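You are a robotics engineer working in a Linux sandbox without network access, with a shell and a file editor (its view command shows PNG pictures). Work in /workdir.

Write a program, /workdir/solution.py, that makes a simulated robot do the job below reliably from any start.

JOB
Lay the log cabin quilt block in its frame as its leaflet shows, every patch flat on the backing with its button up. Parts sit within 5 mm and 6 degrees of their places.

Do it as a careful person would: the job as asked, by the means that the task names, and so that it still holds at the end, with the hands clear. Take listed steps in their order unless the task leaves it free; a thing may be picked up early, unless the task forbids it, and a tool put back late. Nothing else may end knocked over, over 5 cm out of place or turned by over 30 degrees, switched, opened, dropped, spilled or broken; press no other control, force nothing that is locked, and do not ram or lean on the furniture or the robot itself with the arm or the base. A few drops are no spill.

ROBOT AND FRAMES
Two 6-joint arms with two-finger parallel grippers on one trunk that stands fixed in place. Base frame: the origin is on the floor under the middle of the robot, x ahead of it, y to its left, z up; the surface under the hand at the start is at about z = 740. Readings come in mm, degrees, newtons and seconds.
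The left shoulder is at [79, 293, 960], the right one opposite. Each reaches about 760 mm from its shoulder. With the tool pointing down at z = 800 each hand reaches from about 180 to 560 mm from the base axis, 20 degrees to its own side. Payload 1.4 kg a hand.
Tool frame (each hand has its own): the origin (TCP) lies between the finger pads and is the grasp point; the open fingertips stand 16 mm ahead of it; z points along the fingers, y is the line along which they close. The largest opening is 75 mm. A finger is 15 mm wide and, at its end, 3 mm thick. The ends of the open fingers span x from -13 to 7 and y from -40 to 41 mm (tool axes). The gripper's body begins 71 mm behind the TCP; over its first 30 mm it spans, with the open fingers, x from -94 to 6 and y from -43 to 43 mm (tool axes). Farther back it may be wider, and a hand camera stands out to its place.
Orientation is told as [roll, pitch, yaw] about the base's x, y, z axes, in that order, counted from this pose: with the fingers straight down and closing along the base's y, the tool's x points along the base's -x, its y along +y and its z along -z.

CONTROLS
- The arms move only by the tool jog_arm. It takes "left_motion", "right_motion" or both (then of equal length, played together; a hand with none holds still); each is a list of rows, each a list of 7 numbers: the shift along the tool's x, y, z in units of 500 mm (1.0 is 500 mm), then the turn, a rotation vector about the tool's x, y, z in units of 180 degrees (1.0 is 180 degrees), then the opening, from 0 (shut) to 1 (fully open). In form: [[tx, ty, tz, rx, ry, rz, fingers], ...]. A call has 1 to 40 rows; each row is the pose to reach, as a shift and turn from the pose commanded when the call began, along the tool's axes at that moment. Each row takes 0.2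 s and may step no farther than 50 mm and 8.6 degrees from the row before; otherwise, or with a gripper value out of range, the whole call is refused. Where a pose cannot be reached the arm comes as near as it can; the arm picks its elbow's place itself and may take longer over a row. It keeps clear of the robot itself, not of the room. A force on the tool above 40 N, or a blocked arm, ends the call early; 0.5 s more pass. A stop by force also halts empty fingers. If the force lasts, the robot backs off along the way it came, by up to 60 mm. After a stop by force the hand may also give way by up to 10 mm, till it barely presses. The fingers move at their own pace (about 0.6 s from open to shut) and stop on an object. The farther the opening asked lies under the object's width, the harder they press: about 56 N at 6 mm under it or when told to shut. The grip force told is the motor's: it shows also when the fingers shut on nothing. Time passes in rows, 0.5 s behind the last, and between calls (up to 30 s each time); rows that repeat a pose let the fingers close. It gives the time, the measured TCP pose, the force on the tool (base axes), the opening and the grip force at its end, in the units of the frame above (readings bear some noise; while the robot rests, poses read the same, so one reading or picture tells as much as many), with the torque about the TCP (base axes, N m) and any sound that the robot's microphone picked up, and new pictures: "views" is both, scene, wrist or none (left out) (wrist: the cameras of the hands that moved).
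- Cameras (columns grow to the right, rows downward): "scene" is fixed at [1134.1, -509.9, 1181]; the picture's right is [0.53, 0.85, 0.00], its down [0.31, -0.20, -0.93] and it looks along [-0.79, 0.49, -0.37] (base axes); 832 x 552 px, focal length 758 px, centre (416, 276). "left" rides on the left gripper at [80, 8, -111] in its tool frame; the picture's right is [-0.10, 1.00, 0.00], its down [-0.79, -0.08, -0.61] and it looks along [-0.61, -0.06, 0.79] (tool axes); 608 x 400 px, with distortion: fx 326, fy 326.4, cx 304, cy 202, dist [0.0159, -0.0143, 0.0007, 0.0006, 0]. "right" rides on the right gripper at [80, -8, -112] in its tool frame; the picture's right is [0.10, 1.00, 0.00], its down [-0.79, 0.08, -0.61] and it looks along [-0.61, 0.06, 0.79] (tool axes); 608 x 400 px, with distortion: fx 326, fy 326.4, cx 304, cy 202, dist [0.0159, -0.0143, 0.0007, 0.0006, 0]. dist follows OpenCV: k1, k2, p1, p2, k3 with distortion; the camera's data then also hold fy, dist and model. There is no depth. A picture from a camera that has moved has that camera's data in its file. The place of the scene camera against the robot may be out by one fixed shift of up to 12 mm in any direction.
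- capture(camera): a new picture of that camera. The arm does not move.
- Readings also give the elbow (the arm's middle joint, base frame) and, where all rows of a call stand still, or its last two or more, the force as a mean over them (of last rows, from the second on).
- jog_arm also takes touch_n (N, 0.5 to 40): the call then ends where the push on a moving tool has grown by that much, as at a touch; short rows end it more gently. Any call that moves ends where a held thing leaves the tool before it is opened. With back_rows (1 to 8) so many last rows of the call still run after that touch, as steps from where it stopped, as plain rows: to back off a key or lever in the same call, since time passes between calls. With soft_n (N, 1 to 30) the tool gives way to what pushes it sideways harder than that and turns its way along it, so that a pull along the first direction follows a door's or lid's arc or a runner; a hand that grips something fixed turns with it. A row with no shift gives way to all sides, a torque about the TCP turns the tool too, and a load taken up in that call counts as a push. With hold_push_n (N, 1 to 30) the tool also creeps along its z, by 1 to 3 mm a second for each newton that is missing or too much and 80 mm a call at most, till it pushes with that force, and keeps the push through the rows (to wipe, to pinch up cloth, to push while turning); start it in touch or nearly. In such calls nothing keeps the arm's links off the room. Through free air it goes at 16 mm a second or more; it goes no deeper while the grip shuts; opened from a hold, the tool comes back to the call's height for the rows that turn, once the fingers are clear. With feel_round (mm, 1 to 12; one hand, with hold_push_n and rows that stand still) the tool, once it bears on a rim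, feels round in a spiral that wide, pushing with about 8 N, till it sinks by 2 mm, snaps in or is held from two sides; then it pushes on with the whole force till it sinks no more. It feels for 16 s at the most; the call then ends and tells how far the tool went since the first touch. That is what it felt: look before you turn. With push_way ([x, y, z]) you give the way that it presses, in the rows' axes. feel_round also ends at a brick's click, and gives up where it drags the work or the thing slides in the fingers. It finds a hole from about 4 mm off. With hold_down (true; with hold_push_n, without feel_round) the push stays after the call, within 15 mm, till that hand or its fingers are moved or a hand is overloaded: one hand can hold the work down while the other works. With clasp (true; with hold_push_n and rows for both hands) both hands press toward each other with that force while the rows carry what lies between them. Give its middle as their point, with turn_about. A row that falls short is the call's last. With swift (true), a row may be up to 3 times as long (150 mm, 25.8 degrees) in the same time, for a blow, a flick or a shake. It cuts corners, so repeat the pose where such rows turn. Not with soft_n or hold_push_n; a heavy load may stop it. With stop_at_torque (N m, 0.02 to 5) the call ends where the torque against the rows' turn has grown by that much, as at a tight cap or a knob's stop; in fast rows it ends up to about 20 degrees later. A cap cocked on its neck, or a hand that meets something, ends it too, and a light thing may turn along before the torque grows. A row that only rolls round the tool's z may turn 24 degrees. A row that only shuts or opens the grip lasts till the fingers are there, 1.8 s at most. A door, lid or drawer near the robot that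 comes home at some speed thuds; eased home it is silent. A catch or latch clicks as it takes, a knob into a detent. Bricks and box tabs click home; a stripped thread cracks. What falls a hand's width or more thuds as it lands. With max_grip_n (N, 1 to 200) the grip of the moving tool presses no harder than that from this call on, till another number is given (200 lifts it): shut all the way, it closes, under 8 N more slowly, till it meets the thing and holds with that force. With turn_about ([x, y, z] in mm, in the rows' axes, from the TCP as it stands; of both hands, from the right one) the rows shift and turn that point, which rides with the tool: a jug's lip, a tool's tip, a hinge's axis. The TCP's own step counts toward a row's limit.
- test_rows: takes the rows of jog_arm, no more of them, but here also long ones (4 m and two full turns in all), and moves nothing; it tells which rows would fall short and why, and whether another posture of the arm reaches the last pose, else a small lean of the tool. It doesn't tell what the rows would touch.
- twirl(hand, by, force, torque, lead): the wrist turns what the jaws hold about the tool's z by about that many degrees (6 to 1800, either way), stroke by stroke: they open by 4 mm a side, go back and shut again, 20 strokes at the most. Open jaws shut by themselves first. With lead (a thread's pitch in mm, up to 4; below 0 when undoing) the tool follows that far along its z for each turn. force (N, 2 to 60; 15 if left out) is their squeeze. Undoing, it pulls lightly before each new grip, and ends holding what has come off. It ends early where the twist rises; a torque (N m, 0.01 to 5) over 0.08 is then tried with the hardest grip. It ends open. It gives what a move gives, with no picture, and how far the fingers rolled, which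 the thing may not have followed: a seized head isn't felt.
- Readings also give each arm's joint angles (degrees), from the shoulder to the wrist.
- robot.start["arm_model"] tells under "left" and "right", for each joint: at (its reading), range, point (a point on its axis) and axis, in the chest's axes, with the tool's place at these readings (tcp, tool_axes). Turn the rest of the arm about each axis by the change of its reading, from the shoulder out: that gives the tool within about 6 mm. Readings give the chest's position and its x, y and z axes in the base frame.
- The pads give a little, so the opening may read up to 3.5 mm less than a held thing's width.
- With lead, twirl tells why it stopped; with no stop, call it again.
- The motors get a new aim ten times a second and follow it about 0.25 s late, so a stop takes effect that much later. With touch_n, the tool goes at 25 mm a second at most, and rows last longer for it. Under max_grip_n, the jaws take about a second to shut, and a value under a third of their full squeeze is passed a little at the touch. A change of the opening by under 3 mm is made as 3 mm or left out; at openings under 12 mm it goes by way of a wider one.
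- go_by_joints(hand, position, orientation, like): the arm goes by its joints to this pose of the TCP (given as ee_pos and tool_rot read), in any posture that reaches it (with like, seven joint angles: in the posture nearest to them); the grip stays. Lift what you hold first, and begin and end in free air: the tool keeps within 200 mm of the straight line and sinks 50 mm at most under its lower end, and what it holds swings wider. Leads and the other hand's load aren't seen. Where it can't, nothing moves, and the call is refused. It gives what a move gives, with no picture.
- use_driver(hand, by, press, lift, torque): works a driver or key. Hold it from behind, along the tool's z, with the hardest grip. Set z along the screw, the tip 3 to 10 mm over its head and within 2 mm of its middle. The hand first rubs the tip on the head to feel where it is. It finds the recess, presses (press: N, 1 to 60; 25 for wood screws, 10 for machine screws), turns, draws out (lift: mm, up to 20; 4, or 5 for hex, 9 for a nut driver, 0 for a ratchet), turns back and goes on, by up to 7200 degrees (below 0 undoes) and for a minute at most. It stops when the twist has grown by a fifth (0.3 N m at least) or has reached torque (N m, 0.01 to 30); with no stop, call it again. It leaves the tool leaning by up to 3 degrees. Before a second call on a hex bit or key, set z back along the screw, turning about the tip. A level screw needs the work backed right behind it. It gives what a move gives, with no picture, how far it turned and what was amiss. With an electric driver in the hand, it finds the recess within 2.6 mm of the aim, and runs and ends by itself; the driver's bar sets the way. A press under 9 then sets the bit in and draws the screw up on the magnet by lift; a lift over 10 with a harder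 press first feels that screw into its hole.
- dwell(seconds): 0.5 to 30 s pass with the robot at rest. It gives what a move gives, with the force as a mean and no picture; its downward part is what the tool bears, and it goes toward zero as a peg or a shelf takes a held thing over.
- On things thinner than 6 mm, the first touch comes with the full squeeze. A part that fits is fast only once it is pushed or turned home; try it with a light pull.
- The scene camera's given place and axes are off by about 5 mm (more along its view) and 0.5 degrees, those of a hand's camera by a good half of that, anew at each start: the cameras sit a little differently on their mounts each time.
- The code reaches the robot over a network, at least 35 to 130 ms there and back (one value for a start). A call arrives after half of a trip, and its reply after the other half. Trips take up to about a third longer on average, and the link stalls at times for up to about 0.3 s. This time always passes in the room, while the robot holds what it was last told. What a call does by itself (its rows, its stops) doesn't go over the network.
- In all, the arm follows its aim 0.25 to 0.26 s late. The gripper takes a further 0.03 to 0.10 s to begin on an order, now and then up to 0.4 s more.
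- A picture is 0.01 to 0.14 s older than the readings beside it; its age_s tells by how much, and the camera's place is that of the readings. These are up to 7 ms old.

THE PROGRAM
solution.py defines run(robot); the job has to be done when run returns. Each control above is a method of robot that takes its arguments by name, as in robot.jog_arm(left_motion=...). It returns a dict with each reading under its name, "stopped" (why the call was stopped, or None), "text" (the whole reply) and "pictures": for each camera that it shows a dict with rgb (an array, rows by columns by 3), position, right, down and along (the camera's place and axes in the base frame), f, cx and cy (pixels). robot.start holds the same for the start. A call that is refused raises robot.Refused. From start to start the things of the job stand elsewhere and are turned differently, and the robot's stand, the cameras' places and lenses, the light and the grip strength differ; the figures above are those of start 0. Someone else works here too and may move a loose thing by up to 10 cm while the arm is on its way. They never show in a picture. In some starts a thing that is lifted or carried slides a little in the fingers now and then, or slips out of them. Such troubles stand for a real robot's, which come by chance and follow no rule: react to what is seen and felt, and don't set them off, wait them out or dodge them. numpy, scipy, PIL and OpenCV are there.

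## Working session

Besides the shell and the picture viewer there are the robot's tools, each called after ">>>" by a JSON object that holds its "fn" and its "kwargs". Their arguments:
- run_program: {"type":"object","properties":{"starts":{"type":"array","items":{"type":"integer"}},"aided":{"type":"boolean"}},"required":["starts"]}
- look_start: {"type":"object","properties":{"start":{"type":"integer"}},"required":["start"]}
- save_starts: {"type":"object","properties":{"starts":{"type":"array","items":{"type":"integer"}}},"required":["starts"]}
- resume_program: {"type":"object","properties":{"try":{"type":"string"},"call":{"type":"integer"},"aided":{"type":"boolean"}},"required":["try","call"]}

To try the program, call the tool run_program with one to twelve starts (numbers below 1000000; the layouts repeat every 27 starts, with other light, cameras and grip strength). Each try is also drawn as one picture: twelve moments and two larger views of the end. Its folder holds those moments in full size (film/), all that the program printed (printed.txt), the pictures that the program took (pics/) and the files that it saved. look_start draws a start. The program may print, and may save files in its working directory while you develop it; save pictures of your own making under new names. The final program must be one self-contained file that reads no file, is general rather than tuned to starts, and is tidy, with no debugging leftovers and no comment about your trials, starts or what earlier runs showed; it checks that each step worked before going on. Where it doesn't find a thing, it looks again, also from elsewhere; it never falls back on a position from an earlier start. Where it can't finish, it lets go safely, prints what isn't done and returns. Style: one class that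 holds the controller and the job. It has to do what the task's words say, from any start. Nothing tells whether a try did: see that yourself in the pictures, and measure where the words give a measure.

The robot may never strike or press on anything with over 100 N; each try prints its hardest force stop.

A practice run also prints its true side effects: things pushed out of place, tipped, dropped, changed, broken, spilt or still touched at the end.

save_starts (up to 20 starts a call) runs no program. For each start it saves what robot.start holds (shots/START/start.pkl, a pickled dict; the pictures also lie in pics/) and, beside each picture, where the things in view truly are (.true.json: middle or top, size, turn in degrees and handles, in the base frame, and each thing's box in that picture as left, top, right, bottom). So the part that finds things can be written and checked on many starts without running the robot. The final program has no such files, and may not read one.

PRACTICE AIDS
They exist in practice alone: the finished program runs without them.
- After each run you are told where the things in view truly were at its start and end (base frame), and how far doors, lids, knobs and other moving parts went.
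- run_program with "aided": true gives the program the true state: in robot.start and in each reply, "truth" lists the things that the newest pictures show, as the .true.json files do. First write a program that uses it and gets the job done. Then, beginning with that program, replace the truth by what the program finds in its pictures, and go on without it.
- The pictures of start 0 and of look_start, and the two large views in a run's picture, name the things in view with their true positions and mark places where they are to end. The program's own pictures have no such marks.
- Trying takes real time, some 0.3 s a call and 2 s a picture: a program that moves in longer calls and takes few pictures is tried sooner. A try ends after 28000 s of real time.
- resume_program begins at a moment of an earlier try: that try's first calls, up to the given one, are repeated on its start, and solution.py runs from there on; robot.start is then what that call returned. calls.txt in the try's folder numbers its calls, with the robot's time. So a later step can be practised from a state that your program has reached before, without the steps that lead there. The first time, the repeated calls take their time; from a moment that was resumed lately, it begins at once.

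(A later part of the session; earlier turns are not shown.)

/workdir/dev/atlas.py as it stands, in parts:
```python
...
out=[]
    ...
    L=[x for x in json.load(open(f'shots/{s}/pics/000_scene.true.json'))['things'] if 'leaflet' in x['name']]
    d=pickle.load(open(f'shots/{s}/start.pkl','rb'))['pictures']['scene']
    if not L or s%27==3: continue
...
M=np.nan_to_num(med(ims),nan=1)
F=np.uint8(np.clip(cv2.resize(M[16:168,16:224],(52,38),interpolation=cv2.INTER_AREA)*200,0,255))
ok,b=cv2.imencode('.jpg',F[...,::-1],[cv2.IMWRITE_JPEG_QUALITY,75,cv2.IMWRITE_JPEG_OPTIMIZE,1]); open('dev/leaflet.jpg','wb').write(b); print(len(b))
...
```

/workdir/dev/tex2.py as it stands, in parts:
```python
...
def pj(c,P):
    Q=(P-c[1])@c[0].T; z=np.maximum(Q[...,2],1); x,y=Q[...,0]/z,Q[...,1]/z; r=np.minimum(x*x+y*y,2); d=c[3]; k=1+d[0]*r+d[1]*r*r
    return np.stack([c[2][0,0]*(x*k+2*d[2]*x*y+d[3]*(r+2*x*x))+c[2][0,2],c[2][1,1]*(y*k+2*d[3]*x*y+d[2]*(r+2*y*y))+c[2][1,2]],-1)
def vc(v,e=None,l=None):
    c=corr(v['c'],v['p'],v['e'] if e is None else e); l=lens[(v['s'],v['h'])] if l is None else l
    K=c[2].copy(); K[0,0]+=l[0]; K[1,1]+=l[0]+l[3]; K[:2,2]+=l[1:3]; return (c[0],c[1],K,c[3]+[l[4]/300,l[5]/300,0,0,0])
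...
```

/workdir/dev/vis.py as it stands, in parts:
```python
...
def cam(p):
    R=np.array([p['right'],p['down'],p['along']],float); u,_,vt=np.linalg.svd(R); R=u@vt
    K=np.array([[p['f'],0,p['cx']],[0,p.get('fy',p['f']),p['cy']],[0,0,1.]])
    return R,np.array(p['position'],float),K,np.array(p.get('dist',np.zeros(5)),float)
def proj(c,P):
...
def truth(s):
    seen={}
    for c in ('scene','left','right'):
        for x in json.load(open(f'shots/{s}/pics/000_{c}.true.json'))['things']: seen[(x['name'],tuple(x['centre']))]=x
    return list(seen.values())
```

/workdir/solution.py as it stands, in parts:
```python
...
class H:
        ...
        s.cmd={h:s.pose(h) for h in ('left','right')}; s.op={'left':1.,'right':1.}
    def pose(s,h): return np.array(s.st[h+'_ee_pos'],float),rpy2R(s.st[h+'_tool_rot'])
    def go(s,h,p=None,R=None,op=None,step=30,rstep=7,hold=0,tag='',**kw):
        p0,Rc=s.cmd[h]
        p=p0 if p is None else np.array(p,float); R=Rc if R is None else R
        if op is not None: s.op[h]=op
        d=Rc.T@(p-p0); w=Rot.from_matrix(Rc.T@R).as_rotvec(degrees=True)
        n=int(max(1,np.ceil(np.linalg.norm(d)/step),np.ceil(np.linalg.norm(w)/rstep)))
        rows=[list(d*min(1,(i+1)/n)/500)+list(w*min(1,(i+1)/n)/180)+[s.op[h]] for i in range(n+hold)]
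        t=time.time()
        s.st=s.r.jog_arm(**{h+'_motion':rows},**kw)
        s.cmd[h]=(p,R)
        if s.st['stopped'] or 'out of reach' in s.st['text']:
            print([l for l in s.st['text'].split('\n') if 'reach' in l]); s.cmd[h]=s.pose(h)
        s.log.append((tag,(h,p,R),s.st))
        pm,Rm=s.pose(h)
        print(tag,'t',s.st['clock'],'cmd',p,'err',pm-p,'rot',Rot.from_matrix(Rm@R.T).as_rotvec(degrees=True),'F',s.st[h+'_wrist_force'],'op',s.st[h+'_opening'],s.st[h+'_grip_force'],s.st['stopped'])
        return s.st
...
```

View /workdir/dev/t.png

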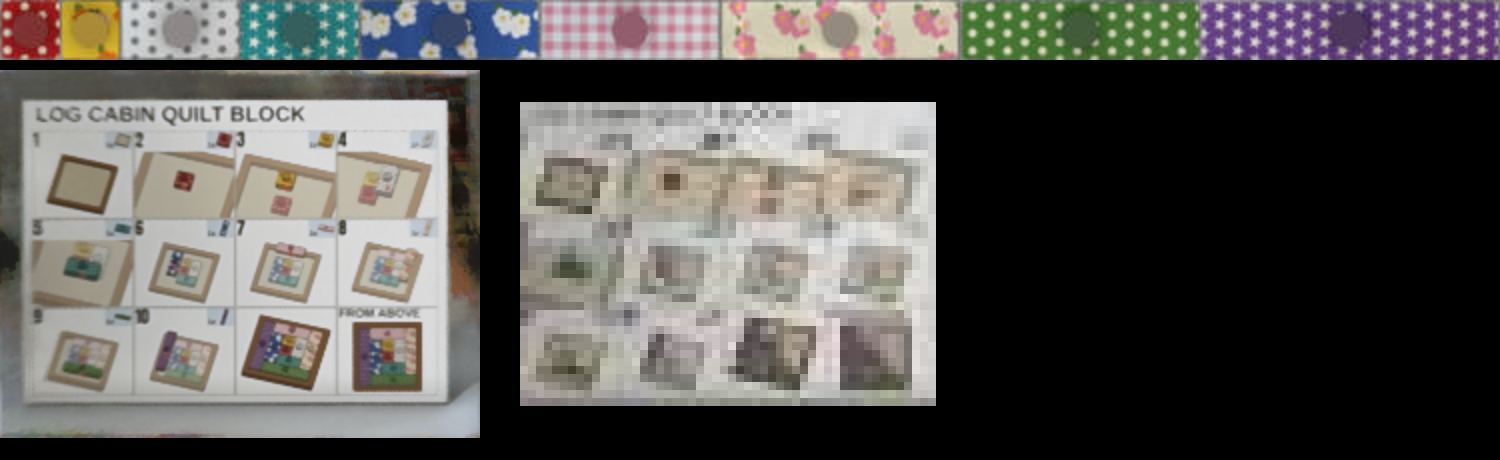

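```bash
cd /workdir; sed -i 's/M\[16:168,16:224\]/M[16:168,14:222]/' dev/atlas.py; python dev/atlas.py 2>&1 | tail -1
python - <<'E'
import sys; sys.path.insert(0,'dev')
import tex2
from tex2 import *
T,TM,views,obj,lens=pickle.load(open('dev/tex2.pkl','rb')); tex2.lens.update(lens)
FR={s:np.array([[*x['centre'][:2],x['yaw']] for x in truth(s) if 'frame' in x['name']][0],float) for s in starts}
for s in starts:
  for h,z,nm in((82,757,'top'),(40,746,'back'),(110,740,'tab')):
    C=[]
    for v in views:
        if v['s']!=s or v['ncc'].max()<.8 or v['sd'][3:].max()>.5: continue
        o=FR[s]; P=[]
        for j in range(4):
            a=np.radians(o[2]+90*j); n=np.array([np.cos(a),np.sin(a),0]); e=np.array([-n[1],n[0],0]); P+=list(np.array([o[0],o[1],z])+h*n+np.linspace(-35,35,9)[:,None]*e)
        uv=np.int32(pj(vc(v),np.array(P))); ok=(uv>=0).all(1)&(uv<[608,400]).all(1); uv=uv[ok]; uv=uv[v['m'][uv[:,1],uv[:,0]]>0]
        C+=list(v['rgb'][uv[:,1],uv[:,0]]/np.median(v['rgb'][v['m']>0],0))
    if C: C=np.array(C); l=np.log((C+.05)/(C[:,1:2]+.05)); print(s,nm,len(C),np.median(C,0),np.median(l,0),l.std(0))
E
cat > dev/part1.py <<'E'
"""Lay the log cabin quilt block in its frame.

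The hand cameras find each patch by its print and the frame by its rim. The frame is drawn within reach, and the
patches are carried by their buttons and laid in the leaflet's order, each one checked before the next.

Poses are 4 x 4 matrices in mm. A patch's origin is the middle of its top face, with x along its length. The frame's
origin is the middle of its backing.
"""
import base64
from types import SimpleNamespace as Record

import cv2
import numpy as np
from numpy.linalg import inv, norm
from scipy.spatial.transform import Rotation

# The block in the leaflet's order: name, length, column, row and turn of each patch.
BLOCK = [("red", 30, 0, 0, 0), ("yellow", 30, 0, 1, 0), ("white", 60, 1, 0.5, 90), ("teal", 60, 0.5, -1, 0),
         ("blue", 90, -1, 0, 90), ("pink", 90, 0, 2, 0), ("cream", 120, 2, 0.5, 90), ("green", 120, 0.5, -2, 0),
         ("purple", 150, -2, 0, 90)]
TABLE = 740.0
PITCH, WIDTH, THICK = 30.0, 29.5, 13.0
BUTTON_RADIUS, BUTTON_HEIGHT = 8.0, 13.0
BACKING, RIM_TOP, RIM_IN, RIM_OUT = 6.0, 11.0, 75.7, 89.2
LEAFLET_HALF, LEAFLET_DEPTH, LEAFLET_HEIGHT, LEAFLET_SLOPE = 212.0, 193.0, 265.0, np.radians(60)

# Outline of the two shut fingers as a hand camera sees it, in tool axes.
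FINGERS = np.array([
    [(-43.5, -2.6, -29.9), (-6.4, -0.7, 11.5), (7.9, -1.8, 16.0), (6.5, -8.4, -13.6), (5.7, -24.8, -50.3),
     (6.3, -24.4, -65.3)],
    [(-43.4, 0.7, -29.8), (-6.5, -1.6, 12.7), (7.0, -0.3, 17.7), (7.1, 5.8, -13.5), (7.4, 22.9, -53.8),
     (8.3, 24.0, -62.3)]])
LENS_GAIN, LENS_SHIFT = 1.01, (-0.5, 1.8)


def planar(x=0.0, y=0.0, z=0.0, yaw=0.0):
    """The level pose at this place, turned by yaw degrees."""
    cos, sin = np.cos(np.radians(yaw)), np.sin(np.radians(yaw))
    return np.array([[cos, -sin, 0, x], [sin, cos, 0, y], [0, 0, 1, z], [0, 0, 0, 1.0]])


def rigid(rotation, place):
    """The poses with these rotation matrices and places."""
    pose = np.zeros(np.broadcast_shapes(np.shape(rotation)[:-2], np.shape(place)[:-1]) + (4, 4))
    pose[..., :3, :3], pose[..., :3, 3], pose[..., 3, 3] = rotation, place, 1
    return pose


def twist(step):
    """The pose for a shift in mm followed by a rotation vector in degrees."""
    return rigid(Rotation.from_rotvec(step[3:], degrees=True).as_matrix(), step[:3])


def untwist(pose):
    return np.r_[pose[:3, 3], Rotation.from_matrix(pose[:3, :3]).as_rotvec(degrees=True)]


def carry(pose, points):
    return np.asarray(points) @ pose[:3, :3].T + pose[:3, 3]


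def heading(pose):
    return np.degrees(np.arctan2(pose[1, 0], pose[0, 0]))


def wrap(angle, period=360.0):
    return (angle + period / 2) % period - period / 2


def level(pose, z):
    return planar(pose[0, 3], pose[1, 3], z, heading(pose))


def corners(half_x, half_y, z=0.0):
    return np.array([(half_x, half_y, z), (-half_x, half_y, z), (-half_x, -half_y, z), (half_x, -half_y, z)])


def lattice(half_x, half_y, step=1.0):
    """Points that cover a rectangle about the origin like the pixels of a picture."""
    x, y = np.meshgrid(np.arange(step / 2 - half_x, half_x, step), np.arange(step / 2 - half_y, half_y, step))
    return np.dstack([x, y, 0 * x])


def blur(image, sigma, seen=None):
    """A Gaussian blur, over the seen pixels alone where they are given."""
    if seen is None:
        return cv2.GaussianBlur(image, (0, 0), sigma)
    return blur(image * seen[..., None], sigma) / (blur(seen, sigma)[..., None] + 1e-4)


def contrast(image, seen, sigma):
    """The pattern of a picture, freed from its lighting."""
    mean = blur(image, 4, seen)
    return (blur(image, sigma, seen) - mean) / (mean.mean(2, keepdims=True) + 0.1) * seen[..., None]


def chroma(rgb):
    logs = np.log(np.maximum(rgb, 0) + 0.05)
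    return logs - logs.mean(-1, keepdims=True)


def decode(text):
    data = np.frombuffer(base64.b64decode(text), np.uint8)
    return cv2.imdecode(data, cv2.IMREAD_COLOR)[..., ::-1].astype(np.float32)


class QuiltLayer:
    """The controller of the two arms and the job that they do."""

    def __init__(self, robot):
        self.robot = robot
        self.hands = [self.make_hand(name, side) for name, side in (("right", -1), ("left", 1))]
        prints, ends = decode(PRINTS) / 136, np.cumsum([entry[1] for entry in BLOCK])
        self.patches = [
            Record(name=name, length=length, half=(length - PITCH + WIDTH) / 2, print=prints[:, end - length:end],
                   period=90 if length == PITCH else 180, cell=planar(column * PITCH, row * PITCH, THICK, turn),
                   pose=None, seen=None, in_frame=None)
            for (name, length, column, row, turn), end in zip(BLOCK, ends)]
        self.frame = Record(name="frame", period=90, pose=None, seen=None)
        self.leaflet_face = decode(LEAFLET).mean(2)
        self.leaflet = None

    def make_hand(self, name, side):
        start = self.robot.start
        hand = Record(name=name, side=side, base=np.array(start["chest position"]) + (60, 300 * side, 0),
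                      error=np.zeros(3), doubt=np.diag([5.0, 2.5, 2.5]) ** 2, white=np.ones(3), load=None,
                      grip=None, looked=None)
        self.read(hand, start)
        hand.command, hand.asked = hand.reading, hand.opening
        hand.mount = inv(hand.reading) @ self.camera_pose(start["pictures"][name])
        return hand

    @staticmethod
    def read(hand, reply):
        turn = Rotation.from_euler("xyz", reply[hand.name + "_tool_rot"], degrees=True).as_matrix()
        hand.reading = rigid(turn * (-1, 1, -1), reply[hand.name + "_ee_pos"])
        hand.opening = reply[hand.name + "_opening"]

    # ---- Cameras

    @staticmethod
    def camera_pose(picture):
        axes = np.column_stack([picture["right"], picture["down"], picture["along"]])
        return rigid(Rotation.from_matrix(axes).as_matrix(), picture["position"])

    @staticmethod
    def arm_axes(hand, pose):
        """The level axes along and across the plane in which the arm stands for this tool pose."""
        wrist = carry(pose, (-44, 0, -166.6)) - hand.base
        return planar(yaw=np.degrees(np.arctan2(wrist[1], wrist[0])))[:3, :2]

    def corrected(self, hand, pose, sign=1):
        """The true tool pose for a reading, or with sign -1 the reading for a true pose.

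        The hand's error holds its height and its two leans. Place and heading are taken as read.
        """
        lean = Rotation.from_rotvec(self.arm_axes(hand, pose) @ hand.error[1:] * sign, degrees=True)
        return rigid(lean.as_matrix() @ pose[:3, :3], pose[:3, 3] + (0, 0, sign * hand.error[0]))

    def true_pose(self, hand):
        return self.corrected(hand, hand.reading)

    def make_view(self, picture, hand=None):
        focal = np.array([picture["f"], picture.get("fy", picture["f"])], float)
        view = Record(hand=hand, raw=picture["rgb"], focal=focal, centre=np.array([picture["cx"], picture["cy"]], float),
                      dist=picture.get("dist", np.zeros(5)), camera=self.camera_pose(picture))
        if hand:
            view.focal, view.centre = view.focal * LENS_GAIN, view.centre + LENS_SHIFT
            view.reading, view.opening = hand.reading, hand.opening
        return self.develop(view)

    def develop(self, view):
        """Place the view's camera, blank the gripper and scale the colours so that the table is white."""
        hand, rgb = view.hand, blur(view.raw.astype(np.float32), 0.7)
        view.free = np.ones(rgb.shape[:2], np.uint8)
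        if hand:
            view.camera = self.corrected(hand, view.reading) @ hand.mount
            for outline in self.project(view, self.finger_outline(view.opening), hand.mount):
                closed = np.vstack([outline, (outline[-1, 0], len(rgb)), (outline[0, 0], len(rgb))])
                cv2.fillPoly(view.free, [np.int32(closed)], 0)
            view.free[303:, 85:525] = 0
            view.free = cv2.erode(view.free, np.ones((7, 7), np.uint8))
            rgb /= hand.white
        view.rgb = rgb / (np.median(rgb[::4, ::4, 1][view.free[::4, ::4] > 0]) + 1)
        return view

    @staticmethod
    def finger_outline(opening):
        return FINGERS + np.array([-0.5, 0.5])[:, None, None] * (0, opening, 0)

    @staticmethod
    def project(view, points, camera=None):
        local = carry(inv(view.camera if camera is None else camera), points)
        depth = np.maximum(local[..., 2], 1)
        x, y = local[..., 0] / depth, local[..., 1] / depth
        k1, k2, p1, p2 = view.dist[:4]
        square = np.minimum(x * x + y * y, 2)
        gain = 1 + square * (k1 + k2 * square) + 2 * np.clip(p1 * y + p2 * x, -0.1, 0.1)
        return np.stack([x * gain + p2 * square, y * gain + p1 * square], -1) * view.focal + view.centre

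    @staticmethod
    def lookup(image, pixels):
        return cv2.remap(image, np.clip(pixels, -9, 9999).astype(np.float32), None, cv2.INTER_LINEAR)

    def sample(self, view, points, free=None):
        """The colours at a grid of points, and which of the points the view shows."""
        pixels = self.project(view, points)
        seen = self.lookup((view.free if free is None else free) * np.uint8(255), pixels) > 250
        return self.lookup(view.rgb, pixels), seen.astype(np.float32)

    def without(self, view, hidden, margin=2.0):
        """The view's free pixels less the outlines of these (patch, pose) pairs."""
        free = view.free.copy()
        for patch, pose in hidden:
            half_x, half_y = patch.half + margin, WIDTH / 2 + margin
            box = carry(pose, np.vstack([corners(half_x, half_y), corners(half_x, half_y, -THICK)]))
            if carry(inv(view.camera), box)[:, 2].min() > 20:
                cv2.fillConvexPoly(free, cv2.convexHull(np.int32(self.project(view, box))), 0)
        return free

    def edge_offsets(self, field, pixels, normals, radius):
        """How far along each normal the field falls most steeply, and how steeply."""
        steps = np.arange(-radius - 1, radius + 1.01, 0.25)
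        profile = self.lookup(field, pixels[:, None] + steps[:, None] * normals[:, None])
        fall = -cv2.GaussianBlur(np.gradient(profile, 0.25, axis=1), (9, 1), 2)[:, 3:-3]
        best = fall.argmax(1)
        return steps[3:-3][best], fall.max(1) * (best > 0) * (best < fall.shape[1] - 1)

    def calibrate(self, hand, views):
        """Find the camera's colour cast from the table, and its true place on the gripper from the fingers."""
        ground = carry(planar(420, -70, TABLE), lattice(220, 220, 8))
        colours = [self.lookup(view.raw, self.project(view, ground))[self.sample(view, ground)[1] > 0] for view in views]
        white = np.median(np.vstack(colours), 0)
        hand.white = np.float32(white / white[1])
        fields = [-np.log(blur(view.raw.max(2).astype(np.float32), 0.8) + 10) for view in views]
        share, nudges = np.linspace(0.12, 0.88, 8)[:, None], [twist(step) for step in np.eye(6) * 0.01]
        spread, change = np.array([2, 2, 3, 0.25, 0.25, 0.25]), np.zeros(6)
        for radius in (22, 14, 8, 5, 3, 3, 3):
            mount, rows, misses = hand.mount @ twist(change), [], []
            for view, field in zip(views, fields):
                outline = self.finger_outline(view.opening)
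                points = (outline[:, :-1, None] * (1 - share) + outline[:, 1:, None] * share).reshape(-1, 3)
                along = np.diff(self.project(view, outline, mount), axis=1) * np.array([-1, 1])[:, None, None]
                normals = np.repeat((along[..., ::-1] * (1, -1) / norm(along, axis=2, keepdims=True)), 8, 1)
                normals, pixels = normals.reshape(-1, 2), self.project(view, points, mount)
                miss, fall = self.edge_offsets(field, pixels, normals, radius)
                slopes = [((self.project(view, points, mount @ nudge) - pixels) * normals).sum(1) for nudge in nudges]
                rows.append(np.column_stack(slopes)[fall > 0.08] / 0.01)
                misses.append(miss[fall > 0.08])
            rows, misses, step = np.vstack(rows), np.concatenate(misses), np.zeros(6)
            for _ in range(6):
                weighed = rows.T / np.hypot(1, (misses - rows @ step) / 0.7) / len(views)
                step = np.linalg.solve(weighed @ rows + np.diag(spread ** -2), weighed @ misses - change / spread ** 2)
            change += step
        hand.mount = hand.mount @ twist(change)

    # ---- Measuring poses

    @staticmethod
    def appearance(patch, eye, alone):
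        """How the patch looks from eye, drawn in the plane of its top, and which of that drawing can be trusted."""
        margin = 14
        points = lattice(patch.length / 2 + margin, PITCH / 2 + margin)[..., :2]
        slant = eye[:2] / max(eye[2], 30)
        inside = np.minimum(patch.half - abs(points[..., 0]), WIDTH / 2 - abs(points[..., 1]))
        solid = np.max([(np.array([patch.half, WIDTH / 2]) - abs(points - slant * depth)).min(2)
                        for depth in np.linspace(0, THICK * 0.9, 5)], 0)
        tip = -slant * BUTTON_HEIGHT * 0.85
        up = np.clip(points @ tip / (tip @ tip + 1e-6), 0, 1)
        button = BUTTON_RADIUS - norm(points - up[..., None] * tip, axis=2)
        image = np.ones(points.shape[:2] + (3,))
        face = cv2.copyMakeBorder(patch.print, *[margin] * 4, cv2.BORDER_REPLICATE)
        for depth, colour in ((solid, patch.print.mean((0, 1)) * 0.55), (inside, face),
                              (button, patch.print[15, patch.length // 2])):
            image += np.clip(depth + 0.5, 0, 1)[..., None] * (colour - image)
        area = solid > -4 if alone else inside > 1
        return np.float32(image), np.float32(area), np.float32(button < -1.5)

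    def print_evidence(self, view, item, coarseness):
        """The slopes and misses that tell how the patch must move for its print to match the picture."""
        patch, eye = item.thing, carry(inv(item.pose), view.camera[:3, 3])
        model, area, plain = self.appearance(patch, eye, item.alone and patch.length == PITCH)
        points = lattice(area.shape[1] / 2, area.shape[0] / 2)
        image, seen = self.sample(view, carry(item.pose, points), item.free)
        seen *= area * plain
        inner = cv2.erode(seen, np.ones((3, 3), np.uint8)) > 0
        item.share, item.score = seen.sum() / (area * plain).sum(), 0.0
        if inner.sum() < 60:
            return np.zeros((0, 6)), np.zeros(0)
        sigma, pixel = 0.4 * coarseness + 0.3, norm(eye) / view.focal[0]
        found, wanted = contrast(image, seen, sigma), contrast(model, seen, np.hypot(sigma, 0.9 * pixel))
        agree, power = (found * wanted).sum(), (wanted ** 2).sum()
        tint = norm(chroma(image[inner].mean(0)) - chroma(model[inner].mean(0)))
        item.score = agree / np.sqrt(power * (found ** 2).sum() + 1e-9) - max(0, tint - 0.2)
        gain, rays = max(agree / power, 0.3), (points[inner] - eye)[:, None]
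        down, right = (-gain * slope[inner] for slope in np.gradient(wanted, axis=(0, 1)))
        shifts = np.dstack([right, down, -(right * rays[..., 0] + down * rays[..., 1]) / rays[..., 2]])
        slopes = np.dstack([shifts, np.radians(np.cross(points[inner][:, None], shifts))])
        misses = (found - gain * wanted)[inner]
        size = (misses ** 2).mean(1, keepdims=True)
        weights = 1 / np.sqrt(15 * (size + 2 * size.mean()) / 3 + 1e-6)
        return (slopes * weights[..., None]).reshape(-1, 6), (misses * weights).ravel()

    def rim_evidence(self, view, item, coarseness):
        """The slopes and misses that tell how the frame must move for its rim to match the picture."""
        eye, points, outs, sides = carry(inv(item.pose), view.camera[:3, 3]), [], [], []
        for side in range(4):
            turn = planar(yaw=90 * side)
            for half, sign, foot in ((RIM_OUT, 1, -BACKING), (RIM_IN, -1, 0)):
                wall_shows = sign * (eye @ turn[:3, 0] - half) > 0
                along = np.arange(6 - half, half - 5, 4.0)
                points += [carry(turn, (half, y, foot if wall_shows else RIM_TOP)) for y in along]
                outs += [sign * turn[:3, 0]] * len(along)
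                sides += [side % 2] * len(along)
        points, outs, sides = np.array(points), np.array(outs), np.array(sides)
        pixels = self.project(view, carry(item.pose, points))
        flow = np.dstack([self.project(view, carry(item.pose, points + step)) - pixels for step in np.eye(3)])
        along = np.einsum("nij,nj->ni", flow, np.cross((0, 0, 1), outs))
        normals = along[:, ::-1] * (1, -1) / (norm(along, axis=1, keepdims=True) + 1e-9)
        normals *= np.sign(np.einsum("ni,nij,nj->n", normals, flow, outs))[:, None]
        radius = max(2.5, 3 * coarseness)
        ends = pixels[:, None] + np.array([-radius - 1, 0, radius + 1])[:, None] * normals[:, None]
        shown = self.lookup(item.free * np.uint8(255), ends).min(1) > 250
        misses, fall = self.edge_offsets(view.rgb[..., 0] - 1.25 * view.rgb[..., 2], pixels, normals, radius)
        used = shown & (fall > 0.03)
        close = used & (abs(misses) < 2)
        item.share = min(1.0, min((close & (sides == side)).sum() for side in (0, 1)) / 24)
        item.score = close.sum() / max(shown.sum(), 1)
        shifts = np.einsum("ni,nij->nj", normals, flow)
        weights = used / np.hypot(1.5, misses * 2 / coarseness)
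        return np.hstack([shifts, np.radians(np.cross(points, shifts))]) * weights[:, None], misses * weights

    def fit(self, view, items, schedule):
        """Adjust the items' poses together with the hand's height and lean; gives the latter's change and doubt."""
        hand, size = view.hand, 3 + 6 * len(items)
        tool = view.camera @ inv(hand.mount)
        axes, change = self.arm_axes(hand, tool), np.zeros(3)
        trial = Record(**vars(view))
        floor = np.diag(np.array([0.15, 0.15, 0.5, 0.3, 0.3, 0.1]) ** 2)
        for coarseness in schedule:
            matrix, vector = np.zeros((size, size)), np.zeros(size)
            matrix[:3, :3] = inv(hand.doubt)
            vector[:3] = -matrix[:3, :3] @ change
            for index, item in enumerate(items):
                evidence = self.rim_evidence if item.thing is self.frame else self.print_evidence
                slopes, misses = evidence(trial, item, coarseness)
                damping = inv(np.eye(6) + slopes.T @ slopes @ floor)
                own, link = slice(3 + 6 * index, 9 + 6 * index), np.zeros((6, size))
                link[:, own] = np.eye(6)
                if item.thing is not hand.load:
                    arm = np.radians(np.cross(axes.T, item.pose[:3, 3] - tool[:3, 3])).T
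                    link[:3, :3] = -item.pose[:3, :3].T @ np.column_stack([(0, 0, 1), arm])
                    link[3:, 1:3] = -item.pose[:3, :3].T @ axes
                matrix += link.T @ damping @ slopes.T @ slopes @ link
                vector += link.T @ damping @ slopes.T @ misses
                matrix[own, own] += np.diag(item.spread ** -2)
                vector[own] -= untwist(inv(item.prior) @ item.pose) / item.spread ** 2
            step = np.linalg.solve(matrix, vector)
            change += step[:3]
            lean = twist(np.r_[0, 0, change[0], axes @ change[1:]])
            trial.camera = planar(*tool[:3, 3]) @ lean @ planar(*-tool[:3, 3]) @ view.camera
            for item, move in zip(items, step[3:].reshape(-1, 6)):
                item.pose = item.pose @ twist(move)
        return change, inv(matrix)[:3, :3]

    @staticmethod
    def make_item(thing, pose, free, alone=True, spread=(8, 8, 0.2, 0.1, 0.1, 8)):
        return Record(thing=thing, pose=pose, prior=pose, free=free, alone=alone, spread=np.array(spread, float),
                      score=0.0, share=0.0)

    # ---- Finding things

    def match_patch(self, view, patch, guess, free, reach, steps, alone=True):
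        """The best match of the patch within reach mm and so many steps of turn from the guess, and its score."""
        model, area, _ = self.appearance(patch, carry(inv(guess), view.camera[:3, 3]), alone)
        wanted = contrast(model, area, 1.3)
        power = (wanted ** 2).sum(2)
        best = (0.0, guess)
        turns = np.arange(-steps, steps + 1) * 250 / patch.length
        half_x, half_y = area.shape[1] / 2 + reach, area.shape[0] / 2 + reach
        pad = int(half_x * np.sin(np.radians(turns[-1])) + 1)
        image, seen = self.sample(view, carry(guess, lattice(half_x + pad, half_y + pad)), free)
        if seen.sum() < 0.25 * area.sum():
            return best
        found = np.dstack([contrast(image, seen, 1.0), seen])
        for turn in turns:
            rotation = cv2.getRotationMatrix2D((half_x + pad - 0.5, half_y + pad - 0.5), turn, 1)
            turned = cv2.warpAffine(found, rotation - [[0, 0, pad]] * 2, (int(2 * half_x), int(2 * half_y)))
            pattern, shown = np.ascontiguousarray(turned[..., :3]), np.ascontiguousarray(turned[..., 3])
            agree, energy, visible = (cv2.matchTemplate(*pair, cv2.TM_CCORR) for pair in (
                (pattern, wanted), ((pattern ** 2).sum(2), area), (shown, power)))
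            scores = agree / np.sqrt(abs(energy * visible) + 1) * np.clip(visible / power.sum(), 0, 1) ** 0.1
            scores *= visible > 0.25 * power.sum()
            row, column = np.unravel_index(scores.argmax(), scores.shape)
            if scores[row, column] > best[0]:
                best = (scores[row, column], guess @ planar(yaw=turn) @ planar(column - reach, row - reach))
        return best

    def overhead(self, view, z):
        """The ground about the camera's aim seen from above at 3 mm a pixel: place, colour, pattern and cover."""
        aim = view.camera[:3, 3] + view.camera[:3, 2] * 170
        half = 3 * int(np.clip(1.3 * (view.camera[2, 3] - z), 210, 360) / 3)
        points = carry(planar(aim[0], aim[1], z), lattice(half, half))
        image, seen = self.sample(view, points)
        energy = (contrast(image, seen, 1.0) ** 2).mean(2)
        image, energy, seen = (cv2.resize(layer, None, fx=1 / 3, fy=1 / 3, interpolation=cv2.INTER_AREA)
                               for layer in (image, energy, seen))
        return Record(points=points[1::3, 1::3], image=image, energy=energy, seen=np.float32(seen > 0.99))

    @staticmethod
    def box_peaks(ground, likeness, shape, turns, count):
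        """The best poses for a shape, which gives the inside and the surroundings for points in its own axes."""
        scores = []
        for turn in turns:
            kernels = shape(carry(planar(yaw=-turn), lattice(145.5, 145.5, 3)))
            x, y, width, height = cv2.boundingRect(np.uint8(kernels[1]))
            (like, shown), (near, around) = (
                [cv2.filter2D(layer, -1, np.float32(kernel[y:y + height, x:x + width] / kernel.sum()),
                              borderType=cv2.BORDER_CONSTANT) for layer in (likeness * ground.seen, ground.seen)]
                for kernel in kernels)
            scores.append((like / (shown + 0.15) - near / (around + 0.15)) * (shown > 0.25))
        best, which, peaks = np.max(scores, 0), np.argmax(scores, 0), []
        for _ in range(count):
            row, column = np.unravel_index(best.argmax(), best.shape)
            if best[row, column] > 0.15:
                peaks.append(planar(*ground.points[row, column], turns[which[row, column]]))
            cv2.circle(best, (int(column), int(row)), 12, 0, -1)
        return peaks

    def patch_guesses(self, ground, patch):
        """Places where there is patterned cloth of the patch's colour."""
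        def shape(points):
            outside = np.maximum(abs(points[..., 0]) - patch.half, abs(points[..., 1]) - WIDTH / 2)
            return outside < 0, (outside > 6) & (outside < 14)

        colour = chroma(patch.print.mean((0, 1)))
        tint = norm(chroma(blur(ground.image, 1.3, ground.seen)) - colour, axis=2) / (0.07 + 0.3 * norm(colour))
        pattern = np.clip(np.sqrt(blur(ground.energy, 1.3)) / 0.03 - 0.5 + 2 * norm(colour), 0, 1)
        turns = np.arange(0, patch.period, max(12, 1350 // patch.length))
        peaks = self.box_peaks(ground, np.float32(np.exp(-tint ** 2 / 2) * pattern), shape, turns, 3)
        return [level(peak, TABLE + THICK) for peak in peaks]

    def frame_guesses(self, ground):
        """Places where there is a square ring of wood."""
        def shape(points):
            off = abs(abs(points[..., :2]).max(2) - (RIM_IN + RIM_OUT) / 2)
            return off < 6, (off > 14) & (off < 20)

        tint = norm(chroma(ground.image) - chroma(np.array([1.25, 0.8, 0.47])), axis=2) / 0.25
        peaks = self.box_peaks(ground, np.float32(np.exp(-tint ** 2 / 2)), shape, np.arange(0, 90, 4), 2)
        return [level(peak, TABLE + BACKING) for peak in peaks]

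    def confirm(self, view, item):
        """Fit one item by itself; gives it back if the picture bears it out."""
        change, _ = self.fit(view, [item], (4, 3, 2, 1.5, 1, 1) if item.thing is self.frame else (3, 2, 1, 1))
        plausible = change @ inv(view.hand.doubt + np.diag([4, 1, 1])) @ change < 16
        return item if item.score > 0.62 and item.share > 0.25 and plausible else None

    def search_patch(self, view, patch, free, ground):
        matches = [self.match_patch(view, patch, guess @ planar(yaw=flip), free, 14, 5)
                   for guess in self.patch_guesses(ground, patch) for flip in range(0, 360, patch.period)]
        score, pose = max(matches, key=lambda match: match[0], default=(0, None))
        return self.confirm(view, self.make_item(patch, pose, free)) if score > 0.4 else None

    def search_frame(self, view, free, ground):
        items = [self.confirm(view, self.make_item(self.frame, guess, free)) for guess in self.frame_guesses(ground)]
        return max(filter(None, items), key=lambda item: item.score * item.share, default=None)

    def leaflet_scores(self, view, spots, cell):
        """How well the leaflet's face matches at these (x, y, yaw) of its lower edge, drawn in cells of this size."""
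        face = cv2.resize(self.leaflet_face, (416 // cell, 304 // cell), interpolation=cv2.INTER_AREA)
        across, up = np.meshgrid(*((np.arange(count) + 0.5) * size / count
                                   for count, size in zip(face.shape[::-1], (416, 304))))
        flat = (across - 208 + 1j * up * np.cos(LEAFLET_SLOPE)).ravel() * np.exp(1j * np.radians(spots[:, 2:]))
        points = np.dstack([flat.real + spots[:, :1], flat.imag + spots[:, 1:2],
                            0 * flat.real + TABLE + up.ravel() * np.sin(LEAFLET_SLOPE)])
        soft = Record(**{**vars(view), "rgb": np.log(blur(view.rgb.mean(2), 0.3 * cell) + 0.1)})
        grey, seen = (layer.reshape(-1, *face.shape) for layer in self.sample(soft, points))
        sums = 0
        for axis, both in ((1, seen[:, 1:] * seen[:, :-1]), (2, seen[:, :, 1:] * seen[:, :, :-1])):
            found, wanted = np.diff(grey, axis=axis) * both, np.diff(np.log(face), axis=axis - 1) * both
            sums = sums + np.sum([found * wanted, found ** 2, wanted ** 2], axis=(2, 3))
        return sums[0] / np.sqrt((sums[1] + 0.02) * (sums[2] + 0.02)) * seen.mean((1, 2)) ** 0.3

    def search_leaflet(self, view, near=None):
        """The leaflet's best (x, y, yaw) in this view, and its score."""
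        if near is None:
            spots = np.mgrid[200:1001:28, -500:601:28, 0:360:15].reshape(3, -1).T.astype(float)
            to_camera = view.camera[:2, 3] - spots[:, :2]
            front = to_camera[:, 0] * np.sin(np.radians(spots[:, 2])) - to_camera[:, 1] * np.cos(np.radians(spots[:, 2]))
            spots = spots[front > -60]
            scores = np.concatenate([self.leaflet_scores(view, part, 32) for part in np.array_split(spots, 8)])
            spots = spots[np.argsort(-scores)[:150]]
        else:
            spots = np.tile(near, (60, 1))
        chance = np.random.default_rng(0)
        for spread, cell, keep in ((14, 16, 40), (8, 16, 20), (5, 8, 10), (3, 8, 10), (1.5, 8, 1)):
            spots = np.vstack([spots] + [spots + chance.normal(size=spots.shape) * spread * (1, 1, 0.4)
                                         for _ in range(10)] if False else
                              [spots] + [spots + chance.normal(size=spots.shape) * np.array([1, 1, 0.4]) * spread
                                         for _ in range(10)])
            scores = self.leaflet_scores(view, spots, cell)
            spots = spots[np.argsort(-scores)[:keep]]
        return spots[0], scores.max()
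E
python - <<'E'
import re
s=open('/workdir/dev/part1.py').read()
a=s.index('            spots = np.vstack([spots] + [spots + chance'); b=s.index('            scores = self.leaflet_scores(view, spots, cell)')
s=s[:a]+'''            jitter = chance.normal(size=(10,) + spots.shape) * (1, 1, 0.4) * spread
            spots = np.vstack([spots, *(spots + jitter)])
'''+s[b:]
open('/workdir/dev/part1.py','w').write(s)
E
cat > dev/build.py <<'E'
import base64,sys,textwrap,os
D=os.path.dirname(os.path.abspath(__file__))
def blob(f): return '"""\n'+'\n'.join(textwrap.wrap(base64.b64encode(open(f'{D}/{f}','rb').read()).decode(),120))+'\n"""'
def source(parts):
    s=''.join(open(f'{D}/{p}').read() for p in parts if os.path.exists(f'{D}/{p}'))
    return s+f'\n\n# The nine prints side by side at 1 mm a pixel, as a JPEG picture.\nPRINTS = {blob("prints.jpg")}\n\n# The face of the leaflet at 8 mm a pixel, as a JPEG picture.\nLEAFLET = {blob("leaflet.jpg")}\n'
def load():
    open(f'{D}/_sol.py','w').write(source(['part1.py','part2.py','part3.py'])); import importlib; sys.path.insert(0,D); return importlib.import_module('_sol')
if __name__=='__main__':
    s=source(['part1.py','part2.py','part3.py'])
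    for extra in sys.argv[1:]: s+='\n\n'+open(f'{D}/{extra}').read()
    compile(s,'solution.py','exec'); open(f'{D}/../solution.py','w').write(s); print(len(s.split('\n')),'lines')
E
cat > dev/t_leaf.py <<'E'
import sys,time; sys.path.insert(0,'dev')
import build; S=build.load()
from vis import *
from types import SimpleNamespace as NS
np.set_printoptions(precision=1,suppress=True,linewidth=200)
for s in range(27):
    d=pickle.load(open(f'shots/{s}/start.pkl','rb')); q=S.QuiltLayer(NS(start=d)); L=[x for x in truth(s) if 'leaflet' in x['name']]
    tr=np.zeros(3)
    if L: a=np.radians(L[0]['yaw']); tr=np.array([L[0]['centre'][0]+96.5*np.sin(a),L[0]['centre'][1]-96.5*np.cos(a),L[0]['yaw']])
    t=time.time(); out=[]
    for v in [q.make_view(d['pictures']['scene'])]+[q.make_view(d['pictures'][h.name],h) for h in q.hands]:
        p,sc=q.search_leaflet(v); e=p-tr; e[2]=S.wrap(e[2]); out.append(f'{sc:.2f} {np.round(e).astype(int)}'.ljust(24))
    print(s,bool(L),*out,round(time.time()-t,1))
E
python dev/t_leaf.py
```

```text
1027
0 top 102 [1.26 1.09 0.67] [ 0.25  0.   -0.37] [0.14 0.   0.21]
0 back 113 [1.48 1.47 1.46] [-0.    0.   -0.05] [0.02 0.   0.04]
0 tab 110 [1.16 1.19 1.19] [-0.02  0.   -0.01] [0.1  0.   0.12]
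17 top 60 [0.98 0.72 0.46] [ 0.3   0.   -0.41] [0.03 0.   0.05]
17 back 80 [1.29 1.23 1.15] [ 0.05  0.   -0.07] [0.01 0.   0.01]
17 tab 75 [0.99 0.97 0.98] [ 0.    0.   -0.01] [0.13 0.   0.16]
20 top 102 [1.14 0.83 0.52] [ 0.3   0.   -0.43] [0.03 0.   0.05]
20 back 109 [1.49 1.43 1.35] [ 0.05  0.   -0.07] [0.01 0.   0.01]
20 tab 144 [1.07 1.04 1.05] [-0.  0.  0.] [0.14 0.   0.18]
23 top 57 [1.   0.73 0.48] [ 0.29  0.   -0.4 ] [0.01 0.   0.05]
23 back 59 [1.26 1.24 1.15] [ 0.02  0.   -0.07] [0.01 0.   0.01]
23 tab 78 [0.99 0.98 1.  ] [-0.02  0.    0.  ] [0.1  0.   0.11]
0 True 0.81 [-2  0  0]          0.41 [34 27 -2]          0.29 [-222  278  -28]    1.2
1 True 0.72 [-21  19   0]       0.39 [ 44 -44  -3]       0.54 [2 1 2]             1.1
2 True 0.70 [  2 -19  -1]       0.49 [ 9 -2 -5]          0.23 [ 427 -601 -174]    1.1
3 True 0.42 [ 21 -19   2]       0.20 [ 386 -467   13]    0.28 [ 12 -24   9]       1.3
4 True 0.84 [ -4 -18   0]       0.53 [-8 11  1]          0.30 [-12 -17   2]       1.0
5 True 0.82 [-3 12  1]          0.38 [-57 102 -24]       0.43 [ 2 -4 -3]          1.1
6 True 0.79 [11 -6 -1]          0.23 [-313 -208  -61]    0.23 [103 -13  -1]       1.1
7 True 0.87 [ 8 -1  0]          0.50 [11 -8 -5]          0.21 [ 84 245 -16]       1.0
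8 True 0.87 [ 3  6 -1]          0.45 [ 7 32  2]          0.24 [  39  270 -129]    1.1
9 True 0.81 [ -2 -12   0]       0.21 [-331 -370  -23]    0.34 [ 6 -6 -3]          1.2
10 True 0.82 [-1 17 -1]          0.17 [459 174  -4]       0.32 [-171  277  -22]    1.2
11 True 0.38 [ 31 -24  -2]       0.34 [-26 150 -29]       0.14 [-130   17  -69]    1.3
12 True 0.88 [-3  0  0]          0.39 [33 35 -3]          0.26 [ -1 -25   0]       1.4
13 True 0.80 [-20  20   0]       0.50 [-20   1   3]       0.48 [ 8 -5 -1]          1.3
14 False 0.73 [655  79   2]       0.46 [705  39  -2]       0.22 [201 234  53]       1.5
15 True 0.86 [-20  -4   1]       0.27 [160  -6  11]       0.23 [ 484 -580 -174]    1.2
16 True 0.87 [-6  0  0]          0.38 [54 32 -6]          0.21 [-224  334  -25]    1.2
17 True 0.82 [ 5 -6  0]          0.48 [  3 -23  -5]       0.47 [ -5 -16  -3]       1.1
18 True 0.79 [ -6 -17   0]       0.53 [-7 -8  2]          0.31 [ -6 -19  -6]       1.1
19 True 0.84 [-6 15  0]          0.36 [34 19 -4]          0.26 [-341  200   -3]    1.1
20 True 0.85 [ 1 -9  0]          0.25 [ 172 -466  -90]    0.43 [-3  1  1]          1.2
21 True 0.86 [5 8 0]             0.35 [33 42 -6]          0.21 [177  -3   0]       1.2
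22 True 0.82 [-18  10   0]       0.39 [30 17 -1]          0.27 [ 194 -285 -166]    1.1
23 False 0.71 [701  79 -89]       0.31 [ 634 -509  -73]    0.38 [707 111 -86]       1.2
24 True 0.84 [  6 -15   0]       0.56 [-15  24   4]       0.45 [-2 -8  2]          1.2
25 True 0.78 [-12  19   0]       0.54 [ 9 28 -1]          0.27 [ 216 -295 -169]    1.1
26 True 0.84 [-5 11  0]          0.37 [-20 -33  -2]       0.48 [4 8 2]             1.2
```

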